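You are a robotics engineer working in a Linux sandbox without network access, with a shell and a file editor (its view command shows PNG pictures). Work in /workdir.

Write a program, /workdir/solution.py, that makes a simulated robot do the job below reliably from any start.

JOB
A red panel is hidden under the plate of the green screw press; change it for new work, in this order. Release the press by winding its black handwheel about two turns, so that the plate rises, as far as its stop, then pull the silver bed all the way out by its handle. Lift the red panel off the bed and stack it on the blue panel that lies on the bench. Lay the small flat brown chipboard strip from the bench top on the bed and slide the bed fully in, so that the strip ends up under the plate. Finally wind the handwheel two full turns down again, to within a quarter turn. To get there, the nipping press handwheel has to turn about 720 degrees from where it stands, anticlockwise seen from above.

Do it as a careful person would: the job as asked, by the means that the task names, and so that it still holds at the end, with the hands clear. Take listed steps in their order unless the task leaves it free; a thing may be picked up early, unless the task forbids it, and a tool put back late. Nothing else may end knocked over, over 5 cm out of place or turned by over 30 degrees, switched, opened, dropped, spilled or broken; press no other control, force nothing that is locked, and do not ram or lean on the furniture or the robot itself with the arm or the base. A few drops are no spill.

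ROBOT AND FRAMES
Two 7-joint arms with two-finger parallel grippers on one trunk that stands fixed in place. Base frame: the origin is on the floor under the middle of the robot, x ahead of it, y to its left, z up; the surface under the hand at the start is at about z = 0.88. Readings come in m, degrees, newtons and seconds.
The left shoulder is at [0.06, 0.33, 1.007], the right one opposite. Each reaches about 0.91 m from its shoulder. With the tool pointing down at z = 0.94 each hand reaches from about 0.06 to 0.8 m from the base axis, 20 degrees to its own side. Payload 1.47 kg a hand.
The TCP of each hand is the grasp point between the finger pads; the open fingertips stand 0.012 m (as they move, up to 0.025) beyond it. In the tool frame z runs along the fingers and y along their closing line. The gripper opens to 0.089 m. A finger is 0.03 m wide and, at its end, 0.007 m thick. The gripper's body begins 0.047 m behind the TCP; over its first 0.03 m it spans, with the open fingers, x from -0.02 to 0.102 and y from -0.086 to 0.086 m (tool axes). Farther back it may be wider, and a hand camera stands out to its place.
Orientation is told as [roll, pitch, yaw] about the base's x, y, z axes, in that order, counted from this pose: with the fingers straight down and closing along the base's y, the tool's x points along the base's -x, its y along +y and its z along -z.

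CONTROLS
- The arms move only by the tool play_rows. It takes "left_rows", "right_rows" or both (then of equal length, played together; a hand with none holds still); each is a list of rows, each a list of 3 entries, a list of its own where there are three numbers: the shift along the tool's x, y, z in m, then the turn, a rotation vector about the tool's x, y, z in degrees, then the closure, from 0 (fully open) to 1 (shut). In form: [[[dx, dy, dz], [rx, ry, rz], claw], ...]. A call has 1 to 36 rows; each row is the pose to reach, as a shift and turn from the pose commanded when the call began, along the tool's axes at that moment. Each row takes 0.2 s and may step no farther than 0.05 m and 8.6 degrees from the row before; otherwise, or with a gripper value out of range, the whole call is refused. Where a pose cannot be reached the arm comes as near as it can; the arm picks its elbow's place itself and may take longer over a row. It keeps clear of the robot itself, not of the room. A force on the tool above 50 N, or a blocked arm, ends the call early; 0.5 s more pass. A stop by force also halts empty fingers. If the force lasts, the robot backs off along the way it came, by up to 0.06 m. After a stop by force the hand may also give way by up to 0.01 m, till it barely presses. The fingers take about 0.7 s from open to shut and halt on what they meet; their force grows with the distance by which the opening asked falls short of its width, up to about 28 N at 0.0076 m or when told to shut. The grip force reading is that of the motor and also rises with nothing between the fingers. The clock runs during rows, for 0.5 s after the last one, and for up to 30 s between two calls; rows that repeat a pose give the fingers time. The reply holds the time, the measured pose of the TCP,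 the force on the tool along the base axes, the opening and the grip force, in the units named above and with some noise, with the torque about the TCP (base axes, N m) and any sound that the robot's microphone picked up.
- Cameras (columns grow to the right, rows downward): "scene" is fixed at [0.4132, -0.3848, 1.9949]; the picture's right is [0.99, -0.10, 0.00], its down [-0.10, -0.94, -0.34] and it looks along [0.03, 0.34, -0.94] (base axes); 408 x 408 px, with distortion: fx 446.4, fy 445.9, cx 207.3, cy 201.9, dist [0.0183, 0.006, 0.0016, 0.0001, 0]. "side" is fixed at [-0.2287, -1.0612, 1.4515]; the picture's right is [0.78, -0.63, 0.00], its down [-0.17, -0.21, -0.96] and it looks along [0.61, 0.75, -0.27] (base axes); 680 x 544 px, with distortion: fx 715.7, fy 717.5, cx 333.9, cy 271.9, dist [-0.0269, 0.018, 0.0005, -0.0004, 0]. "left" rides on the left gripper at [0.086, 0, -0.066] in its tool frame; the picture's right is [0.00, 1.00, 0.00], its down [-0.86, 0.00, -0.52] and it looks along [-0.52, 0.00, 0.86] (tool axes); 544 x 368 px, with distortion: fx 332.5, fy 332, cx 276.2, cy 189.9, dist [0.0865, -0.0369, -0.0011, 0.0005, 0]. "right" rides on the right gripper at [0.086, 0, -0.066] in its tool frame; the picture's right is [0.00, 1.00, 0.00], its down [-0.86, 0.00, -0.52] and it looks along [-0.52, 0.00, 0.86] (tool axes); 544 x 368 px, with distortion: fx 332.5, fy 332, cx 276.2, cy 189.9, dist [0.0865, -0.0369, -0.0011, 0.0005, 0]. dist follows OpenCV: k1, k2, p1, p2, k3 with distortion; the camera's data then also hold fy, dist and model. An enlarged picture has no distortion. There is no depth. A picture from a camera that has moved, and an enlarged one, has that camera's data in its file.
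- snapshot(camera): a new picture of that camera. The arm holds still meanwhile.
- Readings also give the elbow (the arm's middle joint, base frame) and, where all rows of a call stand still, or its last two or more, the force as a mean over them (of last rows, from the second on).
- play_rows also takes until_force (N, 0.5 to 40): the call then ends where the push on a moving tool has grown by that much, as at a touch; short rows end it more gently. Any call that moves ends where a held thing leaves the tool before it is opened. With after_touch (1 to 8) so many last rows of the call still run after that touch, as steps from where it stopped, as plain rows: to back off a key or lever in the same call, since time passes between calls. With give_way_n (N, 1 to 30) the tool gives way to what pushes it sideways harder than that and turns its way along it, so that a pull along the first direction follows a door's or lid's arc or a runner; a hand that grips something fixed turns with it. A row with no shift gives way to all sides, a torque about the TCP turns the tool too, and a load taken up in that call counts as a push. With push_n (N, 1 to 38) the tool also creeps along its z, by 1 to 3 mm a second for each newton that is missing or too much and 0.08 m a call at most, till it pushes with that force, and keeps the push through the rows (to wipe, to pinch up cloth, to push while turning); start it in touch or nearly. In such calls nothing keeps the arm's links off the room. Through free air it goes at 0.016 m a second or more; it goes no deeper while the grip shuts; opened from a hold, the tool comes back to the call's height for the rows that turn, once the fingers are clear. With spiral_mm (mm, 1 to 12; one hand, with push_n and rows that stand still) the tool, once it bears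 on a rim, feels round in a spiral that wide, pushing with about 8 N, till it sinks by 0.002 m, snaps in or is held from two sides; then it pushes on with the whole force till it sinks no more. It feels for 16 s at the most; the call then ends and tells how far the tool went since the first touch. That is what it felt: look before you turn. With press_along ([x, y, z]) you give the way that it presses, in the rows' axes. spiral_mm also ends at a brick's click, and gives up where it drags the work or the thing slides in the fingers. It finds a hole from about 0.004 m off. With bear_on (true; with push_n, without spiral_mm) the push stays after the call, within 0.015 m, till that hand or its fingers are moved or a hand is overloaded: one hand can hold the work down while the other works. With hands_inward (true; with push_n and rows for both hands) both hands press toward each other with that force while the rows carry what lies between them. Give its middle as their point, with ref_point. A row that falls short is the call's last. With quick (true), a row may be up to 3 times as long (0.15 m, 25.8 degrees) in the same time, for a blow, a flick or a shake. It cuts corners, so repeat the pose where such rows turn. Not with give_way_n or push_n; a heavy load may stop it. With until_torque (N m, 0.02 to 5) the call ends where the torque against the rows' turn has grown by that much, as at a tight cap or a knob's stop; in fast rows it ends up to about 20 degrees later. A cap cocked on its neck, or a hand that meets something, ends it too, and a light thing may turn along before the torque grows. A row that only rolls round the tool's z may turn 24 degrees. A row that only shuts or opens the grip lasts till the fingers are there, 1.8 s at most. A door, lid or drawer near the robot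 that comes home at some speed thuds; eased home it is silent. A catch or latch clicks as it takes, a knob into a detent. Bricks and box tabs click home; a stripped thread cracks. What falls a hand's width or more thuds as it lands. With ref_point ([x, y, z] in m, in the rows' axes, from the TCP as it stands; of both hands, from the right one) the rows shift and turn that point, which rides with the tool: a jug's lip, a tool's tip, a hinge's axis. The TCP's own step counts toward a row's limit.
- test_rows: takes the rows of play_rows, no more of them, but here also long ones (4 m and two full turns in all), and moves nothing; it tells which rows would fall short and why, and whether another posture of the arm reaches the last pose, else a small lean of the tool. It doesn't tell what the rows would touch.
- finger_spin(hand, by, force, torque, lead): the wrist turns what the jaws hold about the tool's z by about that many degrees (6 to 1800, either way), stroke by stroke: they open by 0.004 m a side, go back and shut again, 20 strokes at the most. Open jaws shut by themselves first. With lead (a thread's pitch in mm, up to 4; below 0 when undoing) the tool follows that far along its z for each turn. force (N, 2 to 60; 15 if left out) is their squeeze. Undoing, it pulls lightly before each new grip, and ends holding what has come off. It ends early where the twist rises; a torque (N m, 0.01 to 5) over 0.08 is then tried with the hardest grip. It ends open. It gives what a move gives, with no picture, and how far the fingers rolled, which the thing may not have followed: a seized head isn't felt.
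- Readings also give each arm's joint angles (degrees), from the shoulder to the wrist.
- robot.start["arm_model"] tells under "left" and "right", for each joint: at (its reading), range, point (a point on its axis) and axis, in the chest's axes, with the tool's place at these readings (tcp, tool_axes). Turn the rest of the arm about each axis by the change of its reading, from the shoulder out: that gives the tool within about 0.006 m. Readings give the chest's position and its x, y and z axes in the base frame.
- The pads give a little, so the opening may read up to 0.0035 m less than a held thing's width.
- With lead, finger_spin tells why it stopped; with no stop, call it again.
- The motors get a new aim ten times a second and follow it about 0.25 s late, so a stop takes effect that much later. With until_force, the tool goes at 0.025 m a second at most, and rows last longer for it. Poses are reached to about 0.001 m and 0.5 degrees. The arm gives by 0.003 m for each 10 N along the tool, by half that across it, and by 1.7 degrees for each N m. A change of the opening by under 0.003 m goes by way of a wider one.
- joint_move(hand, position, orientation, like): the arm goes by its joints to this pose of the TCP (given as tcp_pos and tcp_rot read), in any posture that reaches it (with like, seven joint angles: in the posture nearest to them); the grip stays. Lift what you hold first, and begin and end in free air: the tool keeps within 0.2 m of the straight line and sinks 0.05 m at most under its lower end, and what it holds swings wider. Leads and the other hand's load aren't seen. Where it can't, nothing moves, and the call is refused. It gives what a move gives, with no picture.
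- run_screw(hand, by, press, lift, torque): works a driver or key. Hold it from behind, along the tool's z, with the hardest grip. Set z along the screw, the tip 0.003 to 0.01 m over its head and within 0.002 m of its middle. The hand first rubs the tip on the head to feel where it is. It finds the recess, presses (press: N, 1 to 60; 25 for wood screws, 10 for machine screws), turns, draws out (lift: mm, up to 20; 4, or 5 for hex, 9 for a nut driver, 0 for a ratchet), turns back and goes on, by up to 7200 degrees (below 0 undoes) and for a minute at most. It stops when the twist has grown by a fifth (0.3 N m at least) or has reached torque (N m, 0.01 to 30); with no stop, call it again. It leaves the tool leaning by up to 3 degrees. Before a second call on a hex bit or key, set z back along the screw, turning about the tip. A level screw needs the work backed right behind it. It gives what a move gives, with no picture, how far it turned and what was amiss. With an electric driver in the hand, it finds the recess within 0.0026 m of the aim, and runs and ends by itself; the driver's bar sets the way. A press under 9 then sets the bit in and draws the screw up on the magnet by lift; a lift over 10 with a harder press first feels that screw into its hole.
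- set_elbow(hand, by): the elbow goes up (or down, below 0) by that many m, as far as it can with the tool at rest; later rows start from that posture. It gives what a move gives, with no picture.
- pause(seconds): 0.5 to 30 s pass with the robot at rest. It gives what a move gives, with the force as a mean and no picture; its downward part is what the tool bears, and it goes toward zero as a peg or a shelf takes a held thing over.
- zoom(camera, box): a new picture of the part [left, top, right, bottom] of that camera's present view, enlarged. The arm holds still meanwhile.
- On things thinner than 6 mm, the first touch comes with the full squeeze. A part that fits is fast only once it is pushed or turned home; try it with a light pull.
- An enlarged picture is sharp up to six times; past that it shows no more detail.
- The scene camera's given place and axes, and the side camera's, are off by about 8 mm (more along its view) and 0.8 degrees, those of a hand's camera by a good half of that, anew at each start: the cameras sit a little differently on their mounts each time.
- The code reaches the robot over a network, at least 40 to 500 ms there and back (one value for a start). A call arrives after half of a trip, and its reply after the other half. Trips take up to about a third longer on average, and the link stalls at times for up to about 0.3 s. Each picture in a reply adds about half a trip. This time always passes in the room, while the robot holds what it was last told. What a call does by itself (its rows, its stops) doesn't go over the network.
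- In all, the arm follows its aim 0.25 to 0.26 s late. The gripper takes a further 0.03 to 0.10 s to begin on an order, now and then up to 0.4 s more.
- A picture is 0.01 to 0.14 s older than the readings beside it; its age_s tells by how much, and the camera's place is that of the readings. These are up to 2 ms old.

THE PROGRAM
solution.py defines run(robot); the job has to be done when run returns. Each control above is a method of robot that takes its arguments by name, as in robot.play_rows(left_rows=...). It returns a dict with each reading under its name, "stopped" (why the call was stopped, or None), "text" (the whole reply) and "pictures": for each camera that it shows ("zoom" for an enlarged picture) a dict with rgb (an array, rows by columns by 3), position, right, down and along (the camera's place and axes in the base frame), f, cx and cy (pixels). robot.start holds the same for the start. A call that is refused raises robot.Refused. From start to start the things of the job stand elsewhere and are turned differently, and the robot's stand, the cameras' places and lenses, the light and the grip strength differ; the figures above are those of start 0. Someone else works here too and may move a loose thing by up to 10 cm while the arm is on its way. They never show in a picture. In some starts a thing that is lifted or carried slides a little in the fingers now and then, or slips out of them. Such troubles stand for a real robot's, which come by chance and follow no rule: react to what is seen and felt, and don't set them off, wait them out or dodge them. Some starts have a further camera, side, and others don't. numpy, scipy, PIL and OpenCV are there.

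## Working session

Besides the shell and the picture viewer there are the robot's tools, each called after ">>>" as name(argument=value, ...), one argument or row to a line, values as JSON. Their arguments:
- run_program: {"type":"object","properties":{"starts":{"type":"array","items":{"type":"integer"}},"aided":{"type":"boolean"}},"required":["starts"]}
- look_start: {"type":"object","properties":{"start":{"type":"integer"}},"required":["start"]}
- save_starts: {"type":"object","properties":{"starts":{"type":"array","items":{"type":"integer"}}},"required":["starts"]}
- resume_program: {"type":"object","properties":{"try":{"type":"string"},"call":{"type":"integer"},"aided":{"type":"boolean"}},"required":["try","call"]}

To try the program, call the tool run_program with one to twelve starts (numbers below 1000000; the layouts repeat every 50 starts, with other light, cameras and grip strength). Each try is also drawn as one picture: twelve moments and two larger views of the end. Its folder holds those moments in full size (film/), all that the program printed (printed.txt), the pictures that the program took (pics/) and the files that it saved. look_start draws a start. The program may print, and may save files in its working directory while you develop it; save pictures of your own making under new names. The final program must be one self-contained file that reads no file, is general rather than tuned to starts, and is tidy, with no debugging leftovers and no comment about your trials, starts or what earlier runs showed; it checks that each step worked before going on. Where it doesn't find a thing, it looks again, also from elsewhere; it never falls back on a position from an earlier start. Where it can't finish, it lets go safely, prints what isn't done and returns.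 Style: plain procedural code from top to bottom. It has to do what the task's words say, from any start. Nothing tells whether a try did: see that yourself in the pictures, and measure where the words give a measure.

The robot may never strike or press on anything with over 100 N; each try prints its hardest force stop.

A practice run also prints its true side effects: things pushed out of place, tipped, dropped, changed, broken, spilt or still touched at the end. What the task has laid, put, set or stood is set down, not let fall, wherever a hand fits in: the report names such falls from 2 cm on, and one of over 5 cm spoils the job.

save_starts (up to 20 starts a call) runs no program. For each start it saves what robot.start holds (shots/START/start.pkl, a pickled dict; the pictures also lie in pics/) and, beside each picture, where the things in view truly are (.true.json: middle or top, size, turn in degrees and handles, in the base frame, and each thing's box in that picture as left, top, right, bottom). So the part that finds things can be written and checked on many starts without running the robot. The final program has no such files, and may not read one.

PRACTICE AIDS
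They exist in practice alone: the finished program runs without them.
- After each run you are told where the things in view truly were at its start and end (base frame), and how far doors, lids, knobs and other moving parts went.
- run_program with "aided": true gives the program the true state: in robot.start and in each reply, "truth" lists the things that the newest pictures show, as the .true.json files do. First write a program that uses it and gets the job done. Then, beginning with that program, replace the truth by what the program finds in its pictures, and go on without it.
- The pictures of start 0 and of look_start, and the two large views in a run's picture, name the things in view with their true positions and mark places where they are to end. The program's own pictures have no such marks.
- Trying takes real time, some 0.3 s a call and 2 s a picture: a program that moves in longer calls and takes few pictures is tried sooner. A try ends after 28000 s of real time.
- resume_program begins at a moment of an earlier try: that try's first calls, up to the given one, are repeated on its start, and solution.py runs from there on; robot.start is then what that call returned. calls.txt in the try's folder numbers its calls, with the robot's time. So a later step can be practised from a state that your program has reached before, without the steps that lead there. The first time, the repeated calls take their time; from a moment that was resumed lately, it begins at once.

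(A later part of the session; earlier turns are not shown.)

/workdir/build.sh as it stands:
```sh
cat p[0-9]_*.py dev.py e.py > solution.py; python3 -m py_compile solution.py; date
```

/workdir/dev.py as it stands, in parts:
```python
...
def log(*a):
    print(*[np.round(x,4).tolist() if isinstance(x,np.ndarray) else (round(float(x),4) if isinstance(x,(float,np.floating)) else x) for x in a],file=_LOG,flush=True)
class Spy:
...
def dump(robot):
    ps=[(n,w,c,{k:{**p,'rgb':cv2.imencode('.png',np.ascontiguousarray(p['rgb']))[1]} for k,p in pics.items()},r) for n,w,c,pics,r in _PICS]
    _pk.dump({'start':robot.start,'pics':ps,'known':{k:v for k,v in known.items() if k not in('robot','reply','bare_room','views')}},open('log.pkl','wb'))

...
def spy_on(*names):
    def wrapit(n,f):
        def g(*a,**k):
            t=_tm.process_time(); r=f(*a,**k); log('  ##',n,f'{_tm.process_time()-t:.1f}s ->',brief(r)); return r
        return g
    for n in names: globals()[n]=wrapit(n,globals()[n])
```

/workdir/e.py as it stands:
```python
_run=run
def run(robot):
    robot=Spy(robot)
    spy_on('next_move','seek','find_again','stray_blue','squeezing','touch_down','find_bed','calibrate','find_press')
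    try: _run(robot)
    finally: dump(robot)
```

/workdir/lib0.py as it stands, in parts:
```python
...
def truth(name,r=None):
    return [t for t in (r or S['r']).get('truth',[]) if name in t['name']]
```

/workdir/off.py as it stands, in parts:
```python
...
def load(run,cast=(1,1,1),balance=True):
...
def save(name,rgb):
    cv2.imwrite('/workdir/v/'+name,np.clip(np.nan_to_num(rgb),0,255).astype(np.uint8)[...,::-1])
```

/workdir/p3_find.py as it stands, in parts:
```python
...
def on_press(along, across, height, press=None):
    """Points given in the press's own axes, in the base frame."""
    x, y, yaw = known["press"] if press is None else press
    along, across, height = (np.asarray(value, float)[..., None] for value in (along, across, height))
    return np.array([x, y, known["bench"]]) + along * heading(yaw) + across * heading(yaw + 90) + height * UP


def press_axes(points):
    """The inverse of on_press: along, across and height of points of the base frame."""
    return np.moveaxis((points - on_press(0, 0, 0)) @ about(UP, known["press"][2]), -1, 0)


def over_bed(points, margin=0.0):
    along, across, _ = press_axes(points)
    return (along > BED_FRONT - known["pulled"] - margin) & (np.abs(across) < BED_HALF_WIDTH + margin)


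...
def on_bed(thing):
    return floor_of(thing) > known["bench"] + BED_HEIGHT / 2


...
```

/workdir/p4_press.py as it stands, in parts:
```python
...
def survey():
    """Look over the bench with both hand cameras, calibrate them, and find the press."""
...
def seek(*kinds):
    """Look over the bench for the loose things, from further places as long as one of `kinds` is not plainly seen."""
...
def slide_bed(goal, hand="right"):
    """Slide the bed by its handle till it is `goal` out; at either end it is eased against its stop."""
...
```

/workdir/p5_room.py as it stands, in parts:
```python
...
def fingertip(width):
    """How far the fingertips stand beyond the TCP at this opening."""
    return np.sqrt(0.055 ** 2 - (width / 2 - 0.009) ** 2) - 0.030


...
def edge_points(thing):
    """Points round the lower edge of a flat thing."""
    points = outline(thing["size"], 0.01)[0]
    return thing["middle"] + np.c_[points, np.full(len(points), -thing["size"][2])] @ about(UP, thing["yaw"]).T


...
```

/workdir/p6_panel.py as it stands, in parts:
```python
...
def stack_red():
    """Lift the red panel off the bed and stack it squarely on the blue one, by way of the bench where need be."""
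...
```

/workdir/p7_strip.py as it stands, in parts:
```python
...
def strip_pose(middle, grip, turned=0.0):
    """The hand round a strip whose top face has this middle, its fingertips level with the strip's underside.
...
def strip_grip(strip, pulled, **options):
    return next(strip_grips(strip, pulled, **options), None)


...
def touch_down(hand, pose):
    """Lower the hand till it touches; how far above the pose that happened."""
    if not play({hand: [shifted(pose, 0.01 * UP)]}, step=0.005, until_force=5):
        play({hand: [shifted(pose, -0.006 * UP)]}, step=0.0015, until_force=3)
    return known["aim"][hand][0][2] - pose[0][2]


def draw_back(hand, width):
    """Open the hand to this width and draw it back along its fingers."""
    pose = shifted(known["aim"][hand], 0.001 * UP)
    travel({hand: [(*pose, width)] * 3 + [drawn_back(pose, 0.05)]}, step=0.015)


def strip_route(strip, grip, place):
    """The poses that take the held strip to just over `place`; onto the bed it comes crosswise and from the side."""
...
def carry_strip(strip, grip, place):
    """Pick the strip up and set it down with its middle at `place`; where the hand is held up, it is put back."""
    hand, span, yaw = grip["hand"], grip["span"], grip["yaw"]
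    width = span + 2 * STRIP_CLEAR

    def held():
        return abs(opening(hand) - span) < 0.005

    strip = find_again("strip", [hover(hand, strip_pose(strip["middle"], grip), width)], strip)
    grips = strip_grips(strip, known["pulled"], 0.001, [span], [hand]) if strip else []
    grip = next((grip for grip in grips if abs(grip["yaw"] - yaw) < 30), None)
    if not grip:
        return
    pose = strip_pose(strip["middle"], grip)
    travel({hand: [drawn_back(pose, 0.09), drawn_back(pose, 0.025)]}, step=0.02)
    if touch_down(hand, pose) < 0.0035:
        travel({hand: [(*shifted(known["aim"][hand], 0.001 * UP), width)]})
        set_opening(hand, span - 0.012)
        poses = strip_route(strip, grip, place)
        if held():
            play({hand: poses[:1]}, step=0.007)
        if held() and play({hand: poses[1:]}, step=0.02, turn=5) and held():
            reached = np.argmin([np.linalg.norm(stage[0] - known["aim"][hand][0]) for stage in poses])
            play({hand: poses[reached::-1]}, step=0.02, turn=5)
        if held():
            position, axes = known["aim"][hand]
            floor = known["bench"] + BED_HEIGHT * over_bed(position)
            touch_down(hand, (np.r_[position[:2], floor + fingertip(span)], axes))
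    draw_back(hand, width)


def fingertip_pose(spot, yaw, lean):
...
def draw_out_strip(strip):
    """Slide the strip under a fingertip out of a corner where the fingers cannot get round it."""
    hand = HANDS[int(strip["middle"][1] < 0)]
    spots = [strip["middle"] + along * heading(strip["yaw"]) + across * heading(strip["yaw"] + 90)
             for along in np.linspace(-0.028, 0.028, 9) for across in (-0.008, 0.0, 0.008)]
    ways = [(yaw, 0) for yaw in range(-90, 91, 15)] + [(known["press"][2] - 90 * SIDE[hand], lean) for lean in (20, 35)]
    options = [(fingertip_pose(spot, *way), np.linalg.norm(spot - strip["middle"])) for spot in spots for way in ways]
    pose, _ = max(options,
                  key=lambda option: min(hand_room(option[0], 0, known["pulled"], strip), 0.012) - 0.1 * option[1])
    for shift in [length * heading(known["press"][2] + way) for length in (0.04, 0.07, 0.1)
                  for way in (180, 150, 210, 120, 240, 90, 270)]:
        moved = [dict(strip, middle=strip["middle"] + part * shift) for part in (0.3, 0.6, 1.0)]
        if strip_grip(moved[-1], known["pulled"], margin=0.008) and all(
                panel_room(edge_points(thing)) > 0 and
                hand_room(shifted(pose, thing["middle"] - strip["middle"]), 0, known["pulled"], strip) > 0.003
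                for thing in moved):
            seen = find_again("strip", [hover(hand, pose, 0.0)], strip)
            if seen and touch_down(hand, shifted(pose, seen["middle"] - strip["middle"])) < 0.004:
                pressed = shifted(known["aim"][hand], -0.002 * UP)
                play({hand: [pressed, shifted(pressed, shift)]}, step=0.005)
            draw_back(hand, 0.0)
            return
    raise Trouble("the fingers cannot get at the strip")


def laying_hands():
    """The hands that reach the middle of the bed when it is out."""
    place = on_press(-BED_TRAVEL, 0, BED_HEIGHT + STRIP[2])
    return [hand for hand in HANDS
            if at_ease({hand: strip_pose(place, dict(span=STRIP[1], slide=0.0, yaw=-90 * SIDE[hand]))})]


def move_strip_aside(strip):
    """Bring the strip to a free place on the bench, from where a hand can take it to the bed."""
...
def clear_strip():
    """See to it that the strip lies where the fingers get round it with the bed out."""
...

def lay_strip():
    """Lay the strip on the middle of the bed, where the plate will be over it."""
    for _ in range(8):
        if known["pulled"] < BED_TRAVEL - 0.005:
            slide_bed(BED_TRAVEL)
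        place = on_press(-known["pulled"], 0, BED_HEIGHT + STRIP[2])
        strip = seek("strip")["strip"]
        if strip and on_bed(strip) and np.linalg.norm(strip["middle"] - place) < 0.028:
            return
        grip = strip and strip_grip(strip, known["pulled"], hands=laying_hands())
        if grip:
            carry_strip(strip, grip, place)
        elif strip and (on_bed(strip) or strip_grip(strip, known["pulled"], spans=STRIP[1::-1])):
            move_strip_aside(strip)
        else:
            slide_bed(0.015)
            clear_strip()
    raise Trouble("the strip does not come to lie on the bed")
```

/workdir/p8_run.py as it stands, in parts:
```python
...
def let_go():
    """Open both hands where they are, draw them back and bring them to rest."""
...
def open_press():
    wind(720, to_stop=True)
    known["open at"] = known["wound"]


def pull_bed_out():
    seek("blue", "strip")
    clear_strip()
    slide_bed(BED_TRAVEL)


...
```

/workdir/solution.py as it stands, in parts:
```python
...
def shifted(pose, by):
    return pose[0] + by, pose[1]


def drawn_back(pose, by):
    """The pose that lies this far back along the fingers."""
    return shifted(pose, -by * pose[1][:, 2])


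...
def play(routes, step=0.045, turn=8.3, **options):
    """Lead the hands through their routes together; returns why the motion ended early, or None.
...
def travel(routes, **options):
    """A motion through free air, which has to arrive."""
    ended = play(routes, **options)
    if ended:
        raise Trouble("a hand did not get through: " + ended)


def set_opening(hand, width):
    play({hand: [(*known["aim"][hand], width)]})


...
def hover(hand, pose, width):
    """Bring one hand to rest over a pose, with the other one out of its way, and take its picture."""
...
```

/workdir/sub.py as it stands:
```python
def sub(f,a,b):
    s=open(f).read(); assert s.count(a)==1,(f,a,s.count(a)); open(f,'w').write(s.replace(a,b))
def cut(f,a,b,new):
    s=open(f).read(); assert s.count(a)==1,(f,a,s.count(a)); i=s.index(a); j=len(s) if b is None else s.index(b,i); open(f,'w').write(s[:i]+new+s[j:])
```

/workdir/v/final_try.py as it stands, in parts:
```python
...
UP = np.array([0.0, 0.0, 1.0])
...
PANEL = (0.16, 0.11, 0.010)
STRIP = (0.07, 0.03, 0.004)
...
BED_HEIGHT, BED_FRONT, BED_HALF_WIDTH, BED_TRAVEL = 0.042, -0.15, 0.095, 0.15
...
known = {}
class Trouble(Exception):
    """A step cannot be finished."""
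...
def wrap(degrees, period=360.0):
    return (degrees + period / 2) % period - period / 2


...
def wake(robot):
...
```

View /workdir/runs/029_start129/film.png

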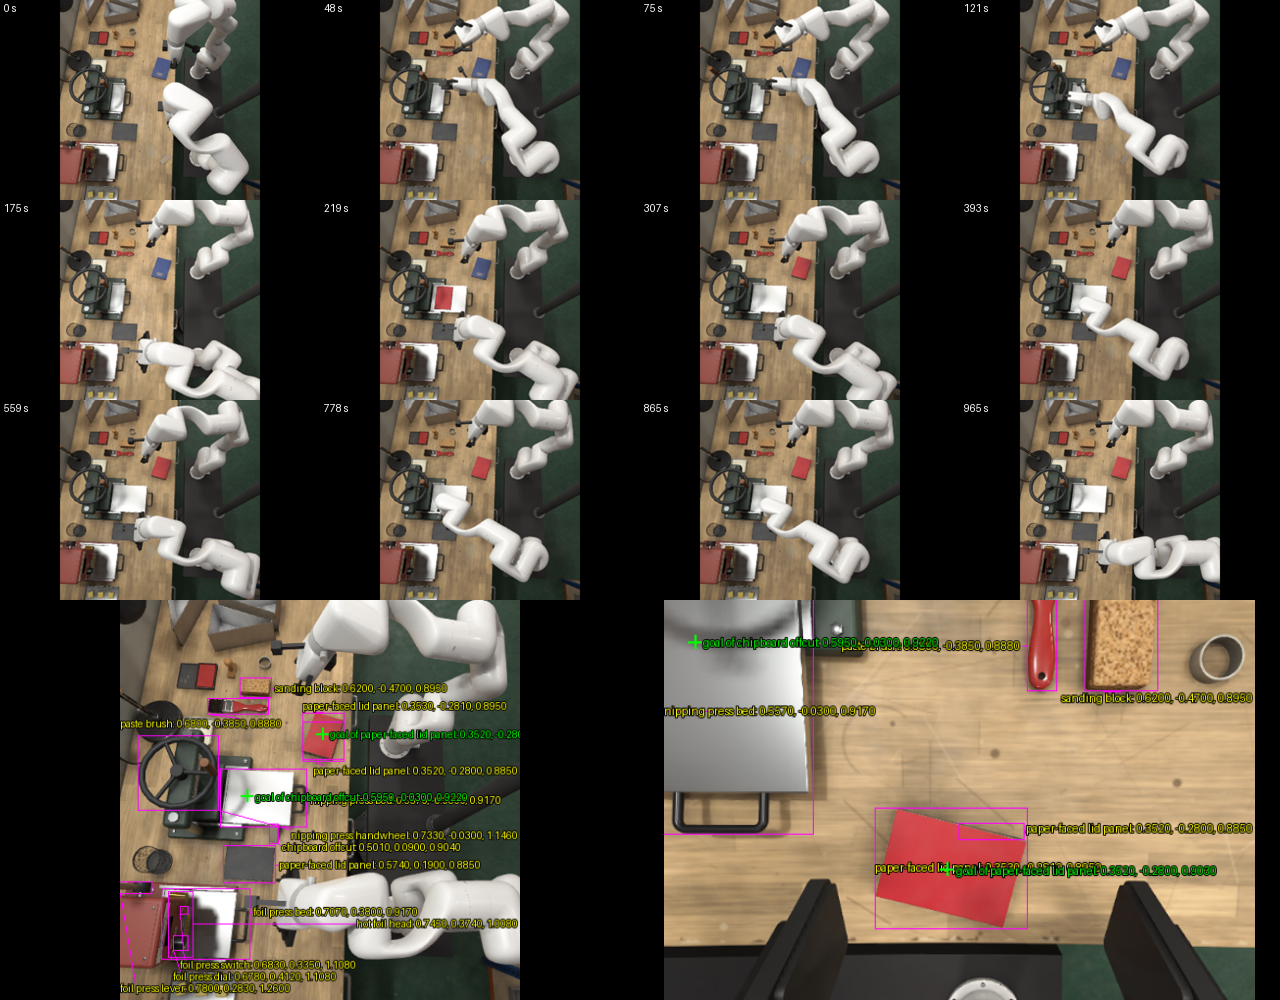

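```bash
cd /workdir; cat > t30.py <<'E'
from off import *
import re
d,V=load('029_start129'); b=known['balance']; known.update(d['known']); known['balance']=b
vs=[v for v in V if 149<=v['n']<=153]
save('s79.png',np.hstack([v['rgb'] for v in vs[:3]]))
for f in sorted(glob.glob('runs/0[12][0-9]_*/log.txt')):
    if f<'runs/017': continue
    L=open(f).read().split('\n'); P=None
    for i,l in enumerate(L):
        m=re.search(r'find_press.*\[(.*)\]',l)
        if m: P=np.array(m.group(1).split(','),float)
        if 'left the tool' in l and 'carry_strip' in L[i-1]:
            n=re.search(r'n=(\d+) p=\[([^\]]*)\]',L[i-1]); row=re.search(r'row (\d+)',l).group(1)
            t=next((x for x in L[i:] if 'TRUE chip' in x),'')
            p=np.array(n.group(2).split(','),float)
            p0=next(np.array(re.search(r'p=\[([^\]]*)\]',x).group(1).split(','),float) for x in L[i::-1] if 'set_opening' in x)
            print(f[5:-8],f'row {row}/{n.group(1)}',(p[:2]-P[:2]).round(3) if P is not None else p,'dist %.2f'%np.linalg.norm(p-p0),t[26:])
E
python3 t30.py; cat e_stain.py; sed -n 206,212p runs/029_start129/log.txt | cut -c1-600
```

```text
017_start12 row 9/34 [-0.298  0.23 ] dist 0.09 [0.441, 0.216, 0.882] -53.0 0
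017_start15 row 25/36 [-0.29   0.051] dist 0.14 [0.451, 0.073, 0.925] 32.0 0
018_start18 row 18/30 [-0.279  0.153] dist 0.21 [0.522, 0.231, 0.882] 6.0 0
018_start2 row 16/28 [-0.3    0.201] dist 0.19 [0.497, 0.216, 0.882] 60.0 0
018_start2 row 14/33 [-0.276  0.152] dist 0.06 [0.526, 0.18, 0.882] 33.0 0
019_start21 row 27/28 [-0.194  0.044] dist 0.24 [0.597, 0.076, 0.925] 0.0 0
020_start22 row 22/22 [-0.176  0.028] dist 0.22 [0.559, 0.01, 0.925] 179.0 0
021_start58 row 25/28 [-0.284  0.317] dist 0.27 [0.469, 0.328, 0.882] 22.0 0
021_start59 row 35/35 [-0.178  0.022] dist 0.31 [0.615, 0.102, 0.925] 5.0 0
024_start57 row 12/22 [-0.291  0.124] dist 0.12 [0.497, 0.103, 0.882] 6.0 0
024_start61 row 27/30 [-0.216  0.069] dist 0.32 [0.572, 0.1, 0.925] -5.0 0
024_start64 row 6/23 [-0.291  0.189] dist 0.05 [0.459, 0.27, 0.882] -152.0 0
024_start69 row 25/25 [-0.167  0.019] dist 0.23 [0.576, 0.0, 0.925] -2.0 0
024_start73 row 4/4 [-0.409  0.126] dist 0.02 [0.333, 0.091, 0.882] 73.0 0
025_start77 row 10/36 [-0.379  0.33 ] dist 0.11 [0.357, 0.307, 0.882] -128.0 0
026_start103 row 9/18 [0.3947 0.3421 0.9239] dist 0.02 [0.397, 0.346, 0.882] -120.0 0
026_start103 row 14/14 [0.3767 0.3531 0.9244] dist 0.03 [0.377, 0.353, 0.882] 172.0 0
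029_start126 row 7/30 [-0.308  0.309] dist 0.06 [0.431, 0.342, 0.882] 1.0 0
029_start129 row 28/35 [-0.256  0.113] dist 0.33 [0.501, 0.09, 0.904] 179.0 40
029_start150 row 18/25 [-0.281  0.27 ] dist 0.19 [0.523, 0.284, 0.882] 29.0 0
029_start161 row 22/25 [-0.298  0.328] dist 0.28 [0.506, 0.343, 0.882] 30.0 0
029_start163 row 17/31 [-0.293  0.184] dist 0.20 [0.492, 0.212, 0.882] -167.0 0
def run(robot):
    robot=Spy(robot); wake(robot)
    def true_strip():
        t=[v for k,v in robot.truth.items() if 'offcut' in k][0][-1]
        return dict(middle=np.r_[t['centre'][:2],known['bench']+STRIP[2]],yaw=wrap(t['yaw']+90,180),size=STRIP,slope=(0,0),clear=1,share=1)
    T={}
    def route(strip,grip,place):
        turn=T['turn']
        if abs(grip['yaw']+turn+20)>100: turn-=np.sign(turn)*180
        return [strip_pose(strip['middle']+.02*UP,grip),strip_pose(place+.02*UP,grip,turn)]
    globals().update(find_again=lambda k,v,t:true_strip(),strip_route=route)
    def pictures():
        for along, y, height, lean in ((-0.30, 0.21, 0.33, 22), (-0.37, 0.15, 0.24, 25), (-0.30, 0.37, 0.27, 15)):
            x, _, z = on_press(along, 0, height)
            travel({'left': [(np.array([x, y, z]), tool_axes(0, lean), FULL_OPENING)]}); settle(); look('left')
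    try:
        survey(); seek('blue','strip'); pictures()
        for da,dc,yaw in ((0,0,90),(0,0,45),(0,0,0),(0.012,0,90),(-0.014,0.01,80),(0,0.025,90),(0.025,-0.015,-30),(0,-0.025,0),(0.03,0,90),(0,-0.12,30)):
            strip=true_strip(); T['turn']=wrap(yaw-strip['yaw'],180)
            carry_strip(strip,strip_grip(strip,0.0,hands=['left']),on_press(-.357+da,.322+dc,STRIP[2]))
            pictures()
    finally: dump(robot)
146 t=304.2 carry_strip>draw_back   | l n=7 p=[0.4887,0.0852,1.0116] F=[0.5,-0.4,0.2] w=0.0436 g=0.0 q=[43,3,-13,105,0,71,118]
147 t=307.3 seek   | l n=12 p=[0.4449,0.2094,1.2111] F=[0.1,0.1,-0.1] w=0.0888 g=0.1 q=[49,-28,-18,108,-20,80,32] | r n=12 p=[0.4449,-0.2106,1.2108] F=[0.2,0.0,-0.9] w=0.0886 g=0.0 q=[-2,-28,16,109,2,76,13]
148 t=308.4 lay_strip>seek>settle pause {'seconds': 0.5}
149 t=None lay_strip>seek>look snapshot {'camera': 'left'}
    TRUE chipboard offcut [0.501, 0.09, 0.904] 179.0 40
150 t=None lay_strip>seek>look snapshot {'camera': 'right'}
  ## seek 7.1s -> {blue=None red={middle=[0.3534,-0.2802,0.9004] yaw=75.702 slope=(0.000,0.000) clear=1.000 share=1.000} strip={middle=[0.5013,0.0815,0.8844] yaw=-88.297 slope=(0.000,0.000) clear=0.808 share=0.521}}
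```

View /workdir/v/s79.png

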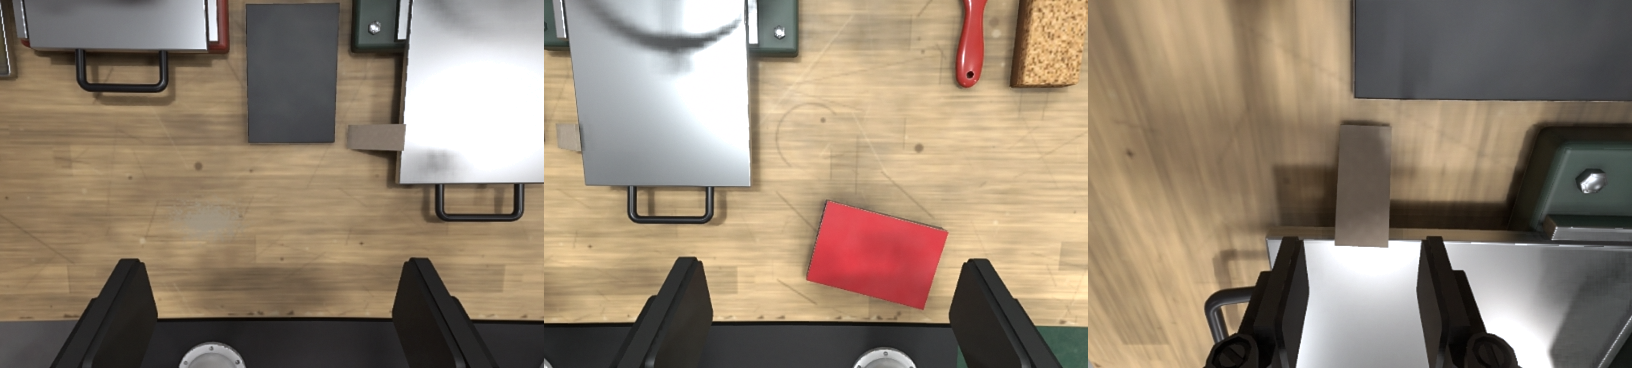

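```bash
cd /workdir; python3 - <<'E'
from sub import *
sub('p7_strip.py','''    """Pick the strip up and set it down with its middle at `place`; where the hand is held up, it is put back."""
''','''    """Pick the strip up and set it down with its middle at `place`; False where the fingers did not get it.

    They may touch down on a panel that the strip lies on. Where the hand is held up on its way, the strip is put back.
    """
''')
sub('p7_strip.py','''    if not grip:
        return
    pose = strip_pose(strip["middle"], grip)
''','''    if not grip:
        return False
    pose, taken = strip_pose(strip["middle"], grip), False
''')
sub('p7_strip.py','''    if touch_down(hand, pose) < 0.0035:
''','''    if touch_down(hand, pose) < 2 * PANEL[2] + 0.003:
''')
sub('p7_strip.py','''        poses = strip_route(strip, grip, place)
        if held():
''','''        poses, taken = strip_route(strip, grip, place), held()
        if taken:
''')
sub('p7_strip.py','''            touch_down(hand, (np.r_[position[:2], floor + fingertip(span)], axes))
    draw_back(hand, width)
''','''            touch_down(hand, (np.r_[position[:2], floor + fingertip(span)], axes))
    draw_back(hand, width)
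    return taken
''')
cut('p7_strip.py','def lay_strip():',None,'''def lay_strip():
    """Lay the strip on the middle of the bed, where the plate will be over it.

    A strip that the fingers do not get may lean on the bed or lie under it, so then the bed is slid out of the way.
    """
    misses = 0
    for _ in range(8):
        if known["pulled"] < BED_TRAVEL - 0.005:
            slide_bed(BED_TRAVEL)
        place = on_press(-known["pulled"], 0, BED_HEIGHT + STRIP[2])
        strip = seek("strip")["strip"]
        if strip and on_bed(strip) and np.linalg.norm(strip["middle"] - place) < 0.028:
            return
        worth_trying = strip and (misses < 2 or on_bed(strip))
        grip = worth_trying and strip_grip(strip, known["pulled"], hands=laying_hands())
        if grip:
            misses = 0 if carry_strip(strip, grip, place) else misses + 1
        elif worth_trying and (on_bed(strip) or strip_grip(strip, known["pulled"], spans=STRIP[1::-1])):
            misses = 0 if move_strip_aside(strip) else misses + 1
        else:
            slide_bed(0.015)
            clear_strip()
            misses = 0
    raise Trouble("the strip does not come to lie on the bed")
''') if False else None
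E
cat sub.py; tail -22 p7_strip.py | head -3; tail -c 200 p7_strip.py | od -c | tail -3
```

```text
def sub(f,a,b):
    s=open(f).read(); assert s.count(a)==1,(f,a,s.count(a)); open(f,'w').write(s.replace(a,b))
def cut(f,a,b,new):
    s=open(f).read(); assert s.count(a)==1,(f,a,s.count(a)); i=s.index(a); j=len(s) if b is None else s.index(b,i); open(f,'w').write(s[:i]+new+s[j:])
        move_strip_aside(strip)
    raise Trouble("the strip does not get to a free place")

0000260   o   m   e       t   o       l   i   e       o   n       t   h
0000300   e       b   e   d   "   )  \n
0000310
```

```bash
cd /workdir; python3 - <<'E'
from sub import *
sub('p7_strip.py','''`place`; False where the fingers did not get it.

    They may touch down on a panel that the strip lies on. Where the hand is held up on its way, the strip is put back.
''','''`place`; where the hand is held up, it is put back.

    The fingers may touch down higher than the bench, where the strip has come to lie on a panel.
''')
sub('p7_strip.py','''        return False
    pose, taken = strip_pose(strip["middle"], grip), False
''','''        return
    pose = strip_pose(strip["middle"], grip)
''')
sub('p7_strip.py','''        poses, taken = strip_route(strip, grip, place), held()
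        if taken:
''','''        poses = strip_route(strip, grip, place)
        if held():
''')
sub('p7_strip.py','''    draw_back(hand, width)
    return taken
''','''    draw_back(hand, width)
''')
sub('p7_strip.py','''seen["middle"] - strip["middle"])) < 0.004:''','''seen["middle"] - strip["middle"])) < PANEL[2] + 0.004:''')
cut('p7_strip.py','def lay_strip():',None,'''def lay_strip():
    """Lay the strip on the middle of the bed, where the plate will be over it.

    A strip that the fingers do not get may lean on something: first the bed is slid away, then the strip is drawn out.
    """
    strip, misses = None, 0
    for _ in range(10):
        if known["pulled"] < BED_TRAVEL - 0.005:
            slide_bed(BED_TRAVEL)
        place = on_press(-known["pulled"], 0, BED_HEIGHT + STRIP[2])
        before, strip = strip, seek("strip")["strip"]
        if strip and on_bed(strip) and np.linalg.norm(strip["middle"] - place) < 0.028:
            return
        misses = misses + 1 if before and strip and np.linalg.norm(strip["middle"] - before["middle"]) < 0.012 else 0
        grip = strip and strip_grip(strip, known["pulled"], hands=laying_hands())
        if misses > 2:
            draw_out_strip(strip)
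        elif grip and misses < 2:
            carry_strip(strip, grip, place)
        elif strip and (on_bed(strip) or (misses < 2 and strip_grip(strip, known["pulled"], spans=STRIP[1::-1]))):
            move_strip_aside(strip)
        else:
            slide_bed(0.015)
            clear_strip()
    raise Trouble("the strip does not come to lie on the bed")
''')
E
cat > e_drop.py <<'E'
def run(robot):
    robot=Spy(robot); wake(robot)
    spy_on('seek','find_again','touch_down')
    G=globals(); real_route=strip_route; real_touch=touch_down
    def true(word): return [v for k,v in robot.truth.items() if word in k][0][-1]
    def drop(place,yaw):
        strip=seek('strip')['strip']; grip=strip_grip(strip,known['pulled'],hands=laying_hands())
        turn=wrap(yaw-strip['yaw'],180)
        if grip['hand']=='left' and grip['yaw']+turn<-110: turn+=180
        if grip['hand']=='left' and grip['yaw']+turn>70: turn-=180
        def route(strip,grip,_):
            G['touch_down']=lambda *a:0
            top=known['bench']+BED_HEIGHT+0.017
            return [strip_pose(strip['middle']+.013*UP,grip),strip_pose(np.r_[on_press(-.26,0,0)[:2],top],grip),strip_pose(np.r_[place[:2],top],grip,turn),strip_pose(place,grip,turn)]
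        G['strip_route']=route
        try: carry_strip(strip,grip,place)
        finally: G['strip_route']=real_route; G['touch_down']=real_touch
    try:
        survey(); open_press(); pull_bed_out(); stack_red(); lay_strip()
        rng=np.random.default_rng(int(abs(known['red']['middle'][0])*1e3)+SEED); U=rng.uniform
        dark=[t for k,v in robot.truth.items() if 'panel' in k for t in v if 'centre' in t and abs(t['centre'][1]-known['press'][1]-.22)<.003 and t['centre'][2]<.89]
        high=BED_HEIGHT+.017; low=.038
        for kind in KINDS:
            if kind=='edge': p,yaw=on_press(U(-.28,-.23),U(.1,.125),high),U(65,115)
            if kind=='corner': p,yaw=on_press(U(-.325,-.295),U(.06,.115),high),U(0,180)
            if kind=='handle': p,yaw=on_press(U(-.36,-.315),U(.01,.07),high),U(0,180)
            if kind=='dark':
                a=press_axes(np.array(dark[0]['centre']))[0]-.08 if dark else 0
                if a>-.2: continue
                p,yaw=on_press(a+U(-.025,.012),U(.15,.25),low),U(0,180)
            if kind=='stack':
                E=edge_points(known['red']); E=E[(E[:,0]>.33)&(E[:,1]>-.12)&~over_bed(E,.08)]
                if not len(E): continue
                p=E[rng.integers(len(E))]; p=np.r_[p[:2]+U(-.02,.02,2),known['bench']+low]; yaw=U(0,180)
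            log('=== DROP',kind,press_axes(p),yaw); drop(p,yaw); seek(); t=true('offcut'); n=robot.n
            s=f"{kind} {np.round(press_axes(np.array(t['centre'])),3).tolist()} yaw {wrap(t['yaw']+90,180):.0f} tilt {t.get('tilt')}"
            for attempt in range(2):
                try: lay_strip(); t=true('offcut'); print(s,'-> OK',robot.n-n,'calls',np.round(press_axes(np.array(t['centre'])),3).tolist()); break
                except Trouble as e: print(s,'-> TROUBLE',robot.n-n,e); let_go()
            else: return
    finally: dump(robot)
SEED=0; KINDS=['edge','dark','stack','corner','dark','stack','edge','handle']
E
cp e_drop.py e.py; sh build.sh
```

```text
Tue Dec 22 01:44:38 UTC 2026
```

>>> run_program(
  starts=[29,20,22,4,7,15],
  aided=true,
)

```text
start 29: the program crashed; ended at 281 s after 136 calls; force stops 0; side effects: none; picture: runs/030_start29/film.png
truly, at the start (base frame, m): nipping press handwheel middle [0.733, -0.03, 1.146], turned to 719.6 degrees (shut 0.0, open 1080.0); nipping press bed middle [0.707, -0.03, 0.917], slid to 0.0 (shut 0.0, open 0.15); paper-faced lid panel middle [0.352, -0.28, 0.885], turned 77.0 degrees; chipboard offcut middle [0.297, 0.347, 0.882], turned 133.0 degrees
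truly, at the end (base frame, m): nipping press handwheel middle [0.733, -0.03, 1.146], turned to -0.0 degrees (shut 0.0, open 1080.0); nipping press bed middle [0.557, -0.03, 0.917], slid to 0.15 (shut 0.0, open 0.15); paper-faced lid panel middle [0.354, -0.281, 0.895], turned -104.0 degrees; paper-faced lid panel middle [0.352, -0.28, 0.885], turned 77.0 degrees; chipboard offcut middle [0.597, -0.031, 0.925], turned -180.0 degrees; nipping press bed plate top [0.595, -0.03, 0.922], turned -90.0 degrees; foil press switch middle [0.683, 0.335, 1.108], turned to -8.0 degrees (shut -8.0, open 8.0); foil press dial middle [0.678, 0.412, 1.108], turned to -60.0 degrees (shut -60.0, open 60.0); foil press lever middle [0.78, 0.283, 1.26], turned to -0.0 degrees (shut 0.0, open 60.0); paper-faced lid panel middle [0.574, 0.19, 0.885], turned 0.0 degrees; hot foil head middle [0.745, 0.374, 1.008], slid to -0.0 (shut 0.0, open 0.04); nipping press platen middle [0.745, -0.03, 0.973], slid to 0.0 (shut 0.0, open 0.027); foil press bed middle [0.707, 0.38, 0.917], slid to 0.0 (shut 0.0, open 0.15); paste brush middle [0.68, -0.385, 0.888], turned 0.0 degrees; sanding block middle [0.62, -0.47, 0.895], turned 0.0 degrees
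truly, parts that move: nipping press handwheel turns from 0 (shut) to 1080 (open) degrees: 719.6 at the start, -0 to 719.6 on the way, -0 at the end; nipping press bed slides from 0 (shut) to 150 (open) mm: 0 at the start, 0 to 150 on the way, 150 at the end; foil press switch turns from -8 (shut) to 8 (open) degrees: -8 at the start, -8 to -8 on the way, -8 at the end; foil press dial turns from -60 (shut) to 60 (open) degrees: -60 at the start, -60 to -60 on the way, -60 at the end; foil press lever turns from 0 (shut) to 60 (open) degrees: -0 at the start, -0 to -0 on the way, -0 at the end; hot foil head slides from 0 (shut) to 40 (open) mm: -0 at the start, -0 to -0 on the way, -0 at the end; foil press bed slides from 0 (shut) to 150 (open) mm: 0 at the start, 0 to 0 on the way, 0 at the end; nipping press platen slides from 0 (shut) to 27 (open) mm: 18 at the start, 0 to 18 on the way, 0 at the end
Traceback (most recent call last):
  File "solution.py", line 1560, in run
    log('=== DROP',kind,press_axes(p),yaw); drop(p,yaw); seek(); t=true('offcut'); n=robot.n
                                            ~~~~^^^^^^^
  File "solution.py", line 1534, in drop
    if grip['hand']=='left' and grip['yaw']+turn<-110: turn+=180
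       ~~~~^^^^^^^^
TypeError: 'NoneType' object is not subscriptable

start 20: the program crashed; ended at 380 s after 172 calls; force stops 0; side effects: none; picture: runs/030_start20/film.png
truly, at the start (base frame, m): nipping press handwheel middle [0.733, 0.02, 1.146], turned to 719.6 degrees (shut 0.0, open 1080.0); nipping press bed middle [0.707, 0.02, 0.917], slid to 0.0 (shut 0.0, open 0.15); paper-faced lid panel middle [0.386, 0.051, 0.885], turned -161.0 degrees; chipboard offcut middle [0.334, 0.214, 0.882], turned 162.0 degrees
truly, at the end (base frame, m): nipping press handwheel middle [0.733, 0.02, 1.146], turned to -0.0 degrees (shut 0.0, open 1080.0); nipping press bed middle [0.557, 0.02, 0.917], slid to 0.15 (shut 0.0, open 0.15); paper-faced lid panel middle [0.386, 0.051, 0.895], turned 18.0 degrees; paper-faced lid panel middle [0.386, 0.051, 0.885], turned -161.0 degrees; chipboard offcut middle [0.595, 0.019, 0.925], turned -180.0 degrees; nipping press bed plate top [0.595, 0.02, 0.922], turned -90.0 degrees; foil press switch middle [0.683, 0.385, 1.108], turned to -8.0 degrees (shut -8.0, open 8.0); paper-faced lid panel middle [0.561, 0.24, 0.885], turned 0.0 degrees; foil press dial middle [0.678, 0.462, 1.108], turned to -60.0 degrees (shut -60.0, open 60.0); foil press lever middle [0.78, 0.333, 1.26], turned to -0.0 degrees (shut 0.0, open 60.0); sanding block middle [0.62, -0.42, 0.895], turned 0.0 degrees; hot foil head middle [0.745, 0.424, 1.008], slid to -0.0 (shut 0.0, open 0.04); paste brush middle [0.68, -0.335, 0.888], turned 0.0 degrees; nipping press platen middle [0.745, 0.02, 0.973], slid to 0.0 (shut 0.0, open 0.027)
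truly, parts that move: nipping press handwheel turns from 0 (shut) to 1080 (open) degrees: 719.6 at the start, -0 to 719.6 on the way, -0 at the end; nipping press bed slides from 0 (shut) to 150 (open) mm: 0 at the start, 0 to 150 on the way, 150 at the end; foil press switch turns from -8 (shut) to 8 (open) degrees: -8 at the start, -8 to -8 on the way, -8 at the end; foil press dial turns from -60 (shut) to 60 (open) degrees: -60 at the start, -60 to -60 on the way, -60 at the end; foil press lever turns from 0 (shut) to 60 (open) degrees: -0 at the start, -0 to -0 on the way, -0 at the end; hot foil head slides from 0 (shut) to 40 (open) mm: -0 at the start, -0 to -0 on the way, -0 at the end; foil press bed slides from 0 (shut) to 150 (open) mm: 0 at the start, 0 to 0 on the way, 0 at the end; nipping press platen slides from 0 (shut) to 27 (open) mm: 18 at the start, 0 to 18 on the way, 0 at the end
Traceback (most recent call last):
  File "solution.py", line 1560, in run
    log('=== DROP',kind,press_axes(p),yaw); drop(p,yaw); seek(); t=true('offcut'); n=robot.n
                                            ~~~~^^^^^^^
  File "solution.py", line 1534, in drop
    if grip['hand']=='left' and grip['yaw']+turn<-110: turn+=180
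       ~~~~^^^^^^^^
TypeError: 'NoneType' object is not subscriptable

start 22: the program crashed; ended at 448 s after 207 calls; force stops 0; side effects: none; picture: runs/030_start22/film.png
truly, at the start (base frame, m): nipping press handwheel middle [0.733, -0.03, 1.146], turned to 719.6 degrees (shut 0.0, open 1080.0); nipping press bed middle [0.707, -0.03, 0.917], slid to 0.0 (shut 0.0, open 0.15); paper-faced lid panel middle [0.745, -0.03, 0.927], turned -90.0 degrees; paper-faced lid panel middle [0.495, -0.194, 0.885], turned 154.0 degrees; chipboard offcut middle [0.36, 0.053, 0.882], turned -180.0 degrees
truly, at the end (base frame, m): nipping press handwheel middle [0.733, -0.03, 1.146], turned to 0.0 degrees (shut 0.0, open 1080.0); nipping press bed middle [0.557, -0.03, 0.917], slid to 0.15 (shut 0.0, open 0.15); paper-faced lid panel middle [0.495, -0.194, 0.895], turned 154.0 degrees; paper-faced lid panel middle [0.495, -0.194, 0.885], turned 154.0 degrees; chipboard offcut middle [0.597, -0.03, 0.925], turned -180.0 degrees; nipping press bed plate top [0.595, -0.03, 0.922], turned -90.0 degrees; foil press switch middle [0.683, 0.335, 1.108], turned to -8.0 degrees (shut -8.0, open 8.0); foil press dial middle [0.678, 0.412, 1.108], turned to -60.0 degrees (shut -60.0, open 60.0); foil press lever middle [0.78, 0.283, 1.26], turned to -0.0 degrees (shut 0.0, open 60.0); paper-faced lid panel middle [0.572, 0.19, 0.885], turned 0.0 degrees; hot foil head middle [0.745, 0.374, 1.008], slid to -0.0 (shut 0.0, open 0.04); nipping press platen middle [0.745, -0.03, 0.973], slid to 0.0 (shut 0.0, open 0.027); foil press bed middle [0.707, 0.38, 0.917], slid to 0.0 (shut 0.0, open 0.15); paste brush middle [0.68, -0.385, 0.888], turned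 0.0 degrees; sanding block middle [0.62, -0.47, 0.895], turned 0.0 degrees
truly, parts that move: nipping press handwheel turns from 0 (shut) to 1080 (open) degrees: 719.6 at the start, -0 to 719.6 on the way, 0 at the end; nipping press bed slides from 0 (shut) to 150 (open) mm: 0 at the start, 0 to 150 on the way, 150 at the end; foil press switch turns from -8 (shut) to 8 (open) degrees: -8 at the start, -8 to -8 on the way, -8 at the end; foil press dial turns from -60 (shut) to 60 (open) degrees: -60 at the start, -60 to -60 on the way, -60 at the end; foil press lever turns from 0 (shut) to 60 (open) degrees: -0 at the start, -0 to -0 on the way, -0 at the end; hot foil head slides from 0 (shut) to 40 (open) mm: -0 at the start, -0 to -0 on the way, -0 at the end; foil press bed slides from 0 (shut) to 150 (open) mm: 0 at the start, 0 to 0 on the way, 0 at the end; nipping press platen slides from 0 (shut) to 27 (open) mm: 18 at the start, 0 to 18 on the way, 0 at the end
Traceback (most recent call last):
  File "solution.py", line 1560, in run
    log('=== DROP',kind,press_axes(p),yaw); drop(p,yaw); seek(); t=true('offcut'); n=robot.n
                                            ~~~~^^^^^^^
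  File "solution.py", line 1534, in drop
    if grip['hand']=='left' and grip['yaw']+turn<-110: turn+=180
       ~~~~^^^^^^^^
TypeError: 'NoneType' object is not subscriptable

start 4: the program crashed; ended at 367 s after 148 calls; force stops 0; side effects: none; picture: runs/030_start4/film.png
truly, at the start (base frame, m): nipping press handwheel middle [0.733, 0.07, 1.146], turned to 719.6 degrees (shut 0.0, open 1080.0); nipping press bed middle [0.707, 0.07, 0.917], slid to 0.0 (shut 0.0, open 0.15); paper-faced lid panel middle [0.745, 0.07, 0.927], turned -90.0 degrees; paper-faced lid panel middle [0.367, -0.096, 0.885], turned 49.0 degrees; chipboard offcut middle [0.317, 0.244, 0.882], turned 7.0 degrees
truly, at the end (base frame, m): nipping press handwheel middle [0.733, 0.07, 1.146], turned to -0.0 degrees (shut 0.0, open 1080.0); nipping press bed middle [0.557, 0.07, 0.917], slid to 0.15 (shut 0.0, open 0.15); paper-faced lid panel middle [0.368, -0.095, 0.895], turned -131.0 degrees; paper-faced lid panel middle [0.367, -0.096, 0.885], turned 49.0 degrees; chipboard offcut middle [0.597, 0.069, 0.925], turned 0.0 degrees; nipping press bed plate top [0.595, 0.07, 0.922], turned -90.0 degrees; foil press switch middle [0.683, 0.435, 1.108], turned to -8.0 degrees (shut -8.0, open 8.0); paper-faced lid panel middle [0.584, 0.29, 0.885], turned 0.0 degrees; foil press lever middle [0.78, 0.383, 1.26], turned to -0.0 degrees (shut 0.0, open 60.0); sanding block middle [0.62, -0.37, 0.895], turned 0.0 degrees; foil press dial middle [0.678, 0.512, 1.108], turned to -60.0 degrees (shut -60.0, open 60.0); nipping press platen middle [0.745, 0.07, 0.973], slid to 0.0 (shut 0.0, open 0.027); paste brush middle [0.68, -0.285, 0.888], turned 0.0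 degrees; empty tape core middle [0.595, -0.48, 0.889], turned -90.0 degrees; hot foil head middle [0.745, 0.474, 1.008], slid to -0.0 (shut 0.0, open 0.04)
truly, parts that move: nipping press handwheel turns from 0 (shut) to 1080 (open) degrees: 719.6 at the start, -0 to 719.6 on the way, -0 at the end; nipping press bed slides from 0 (shut) to 150 (open) mm: 0 at the start, 0 to 150 on the way, 150 at the end; foil press switch turns from -8 (shut) to 8 (open) degrees: -8 at the start, -8 to -8 on the way, -8 at the end; foil press dial turns from -60 (shut) to 60 (open) degrees: -60 at the start, -60 to -60 on the way, -60 at the end; foil press lever turns from 0 (shut) to 60 (open) degrees: -0 at the start, -0 to -0 on the way, -0 at the end; hot foil head slides from 0 (shut) to 40 (open) mm: -0 at the start, -0 to -0 on the way, -0 at the end; nipping press platen slides from 0 (shut) to 27 (open) mm: 18 at the start, 0 to 18 on the way, 0 at the end; panels drawer slides from 0 (shut) to 340 (open) mm: 0 at the start, 0 to 0 on the way, 0 at the end
Traceback (most recent call last):
  File "solution.py", line 1560, in run
    log('=== DROP',kind,press_axes(p),yaw); drop(p,yaw); seek(); t=true('offcut'); n=robot.n
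                                            ~~~~^^^^^^^
  File "solution.py", line 1534, in drop
    if grip['hand']=='left' and grip['yaw']+turn<-110: turn+=180
       ~~~~^^^^^^^^
TypeError: 'NoneType' object is not subscriptable

start 7: the program crashed; ended at 289 s after 133 calls; force stops 0; side effects: none; picture: runs/030_start7/film.png
truly, at the start (base frame, m): nipping press handwheel middle [0.783, -0.03, 1.146], turned to 719.6 degrees (shut 0.0, open 1080.0); nipping press bed middle [0.757, -0.03, 0.917], slid to 0.0 (shut 0.0, open 0.15); paper-faced lid panel middle [0.795, -0.03, 0.927], turned -90.0 degrees; paper-faced lid panel middle [0.412, -0.04, 0.885], turned 89.0 degrees; chipboard offcut middle [0.404, 0.135, 0.882], turned -25.0 degrees
truly, at the end (base frame, m): nipping press handwheel middle [0.783, -0.03, 1.146], turned to 0.0 degrees (shut 0.0, open 1080.0); nipping press bed middle [0.607, -0.03, 0.917], slid to 0.15 (shut 0.0, open 0.15); paper-faced lid panel middle [0.414, -0.039, 0.895], turned -91.0 degrees; paper-faced lid panel middle [0.412, -0.04, 0.885], turned 89.0 degrees; chipboard offcut middle [0.645, -0.03, 0.925], turned 0.0 degrees; nipping press bed plate top [0.645, -0.03, 0.922], turned -90.0 degrees; foil press switch middle [0.733, 0.335, 1.108], turned to -8.0 degrees (shut -8.0, open 8.0); foil press dial middle [0.728, 0.412, 1.108], turned to -60.0 degrees (shut -60.0, open 60.0); foil press lever middle [0.83, 0.283, 1.26], turned to -0.0 degrees (shut 0.0, open 60.0); hot foil head middle [0.795, 0.374, 1.008], slid to -0.0 (shut 0.0, open 0.04); paper-faced lid panel middle [0.753, 0.19, 0.885], turned 0.0 degrees; nipping press platen middle [0.795, -0.03, 0.973], slid to 0.0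 (shut 0.0, open 0.027); foil press bed middle [0.757, 0.38, 0.917], slid to 0.0 (shut 0.0, open 0.15); paste brush middle [0.73, -0.385, 0.888], turned 0.0 degrees; sanding block middle [0.67, -0.47, 0.895], turned 0.0 degrees
truly, parts that move: nipping press handwheel turns from 0 (shut) to 1080 (open) degrees: 719.6 at the start, -0 to 719.6 on the way, 0 at the end; nipping press bed slides from 0 (shut) to 150 (open) mm: 0 at the start, 0 to 150 on the way, 150 at the end; foil press switch turns from -8 (shut) to 8 (open) degrees: -8 at the start, -8 to -8 on the way, -8 at the end; foil press dial turns from -60 (shut) to 60 (open) degrees: -60 at the start, -60 to -60 on the way, -60 at the end; foil press lever turns from 0 (shut) to 60 (open) degrees: -0 at the start, -0 to -0 on the way, -0 at the end; hot foil head slides from 0 (shut) to 40 (open) mm: -0 at the start, -0 to -0 on the way, -0 at the end; panels drawer slides from 0 (shut) to 340 (open) mm: 0 at the start, 0 to 0 on the way, 0 at the end; nipping press platen slides from 0 (shut) to 27 (open) mm: 18 at the start, 0 to 18 on the way, 0 at the end
Traceback (most recent call last):
  File "solution.py", line 1560, in run
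    log('=== DROP',kind,press_axes(p),yaw); drop(p,yaw); seek(); t=true('offcut'); n=robot.n
                                            ~~~~^^^^^^^
  File "solution.py", line 1534, in drop
    if grip['hand']=='left' and grip['yaw']+turn<-110: turn+=180
       ~~~~^^^^^^^^
TypeError: 'NoneType' object is not subscriptable

start 15: the program crashed; ended at 520 s after 238 calls; force stops 0; side effects: none; picture: runs/030_start15/film.png
truly, at the start (base frame, m): nipping press handwheel middle [0.733, 0.02, 1.146], turned to 719.6 degrees (shut 0.0, open 1080.0); nipping press bed middle [0.707, 0.02, 0.917], slid to 0.0 (shut 0.0, open 0.15); paper-faced lid panel middle [0.364, 0.078, 0.885], turned 8.0 degrees; chipboard offcut middle [0.39, 0.179, 0.882], turned 88.0 degrees; nipping press bed plate top [0.745, 0.02, 0.922], turned -90.0 degrees
truly, at the end (base frame, m): nipping press handwheel middle [0.733, 0.02, 1.146], turned to 0.0 degrees (shut 0.0, open 1080.0); nipping press bed middle [0.557, 0.02, 0.917], slid to 0.15 (shut 0.0, open 0.15); paper-faced lid panel middle [0.365, 0.078, 0.895], turned 8.0 degrees; paper-faced lid panel middle [0.364, 0.078, 0.885], turned 8.0 degrees; chipboard offcut middle [0.595, 0.022, 0.925], turned 0.0 degrees; nipping press bed plate top [0.595, 0.02, 0.922], turned -90.0 degrees; foil press switch middle [0.683, 0.385, 1.108], turned to -8.0 degrees (shut -8.0, open 8.0); foil press lever middle [0.78, 0.333, 1.26], turned to -0.0 degrees (shut 0.0, open 60.0); paper-faced lid panel middle [0.607, 0.24, 0.885], turned 0.0 degrees; sanding block middle [0.62, -0.42, 0.895], turned 0.0 degrees; hot foil head middle [0.745, 0.424, 1.008], slid to -0.0 (shut 0.0, open 0.04); paste brush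 middle [0.68, -0.335, 0.888], turned 0.0 degrees; nipping press platen middle [0.745, 0.02, 0.973], slid to 0.0 (shut 0.0, open 0.027)
truly, parts that move: nipping press handwheel turns from 0 (shut) to 1080 (open) degrees: 719.6 at the start, 0 to 719.6 on the way, 0 at the end; nipping press bed slides from 0 (shut) to 150 (open) mm: 0 at the start, 0 to 150 on the way, 150 at the end; foil press switch turns from -8 (shut) to 8 (open) degrees: -8 at the start, -8 to -8 on the way, -8 at the end; foil press lever turns from 0 (shut) to 60 (open) degrees: -0 at the start, -0 to -0 on the way, -0 at the end; hot foil head slides from 0 (shut) to 40 (open) mm: -0 at the start, -0 to -0 on the way, -0 at the end; foil press bed slides from 0 (shut) to 150 (open) mm: 0 at the start, 0 to 0 on the way, 0 at the end; nipping press platen slides from 0 (shut) to 27 (open) mm: 18 at the start, 0 to 18 on the way, 0 at the end
Traceback (most recent call last):
  File "solution.py", line 1560, in run
    log('=== DROP',kind,press_axes(p),yaw); drop(p,yaw); seek(); t=true('offcut'); n=robot.n
                                            ~~~~^^^^^^^
  File "solution.py", line 1534, in drop
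    if grip['hand']=='left' and grip['yaw']+turn<-110: turn+=180
       ~~~~^^^^^^^^
TypeError: 'NoneType' object is not subscriptable
```

```bash
cd /workdir; python3 - <<'E'
from sub import *
cut('e_drop.py','    def drop(place,yaw):','    try:\n        survey()','''    def drop(place,yaw):
        t=true('offcut'); mid=np.r_[t['centre'][:2],known['bench']+BED_HEIGHT+STRIP[2]]; syaw=wrap(t['yaw']+90+90,180)-90
        grip=dict(hand='left',span=.03,slide=0.,yaw=syaw); pose=strip_pose(mid,grip)
        hover('left',pose,.044); travel({'left':[drawn_back(pose,.025)]},step=.02); touch_down('left',pose)
        travel({'left':[(*shifted(known['aim']['left'],.001*UP),.044)]}); set_opening('left',.018)
        turn=wrap(yaw+20,180)-20-syaw; top=known['bench']+BED_HEIGHT+0.017
        play({'left':[strip_pose(mid+.013*UP,grip),strip_pose(np.r_[on_press(-.26,0,0)[:2],top],grip),strip_pose(np.r_[place[:2],top],grip,turn),strip_pose(place,grip,turn)]},step=.02,turn=5)
        draw_back('left',.05)
''')
E
cp e_drop.py e.py; sh build.sh; python3 -c "import ast;ast.parse(open('solution.py').read())"; grep -c . runs/030_start29/calls.txt; tail -8 runs/030_start29/calls.txt | cut -c1-100; grep -c "left the tool" runs/030_*/log.txt
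```

```text
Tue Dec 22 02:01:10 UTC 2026
136
129 269.3 s play_rows
130 270.4 s pause
131 270.5 s snapshot
132 270.6 s snapshot
133 279.4 s play_rows
134 280.5 s pause
135 280.6 s snapshot
136 280.8 s snapshot
runs/030_start15/log.txt:4
runs/030_start20/log.txt:0
runs/030_start22/log.txt:10
runs/030_start29/log.txt:1
runs/030_start4/log.txt:1
runs/030_start7/log.txt:2
```

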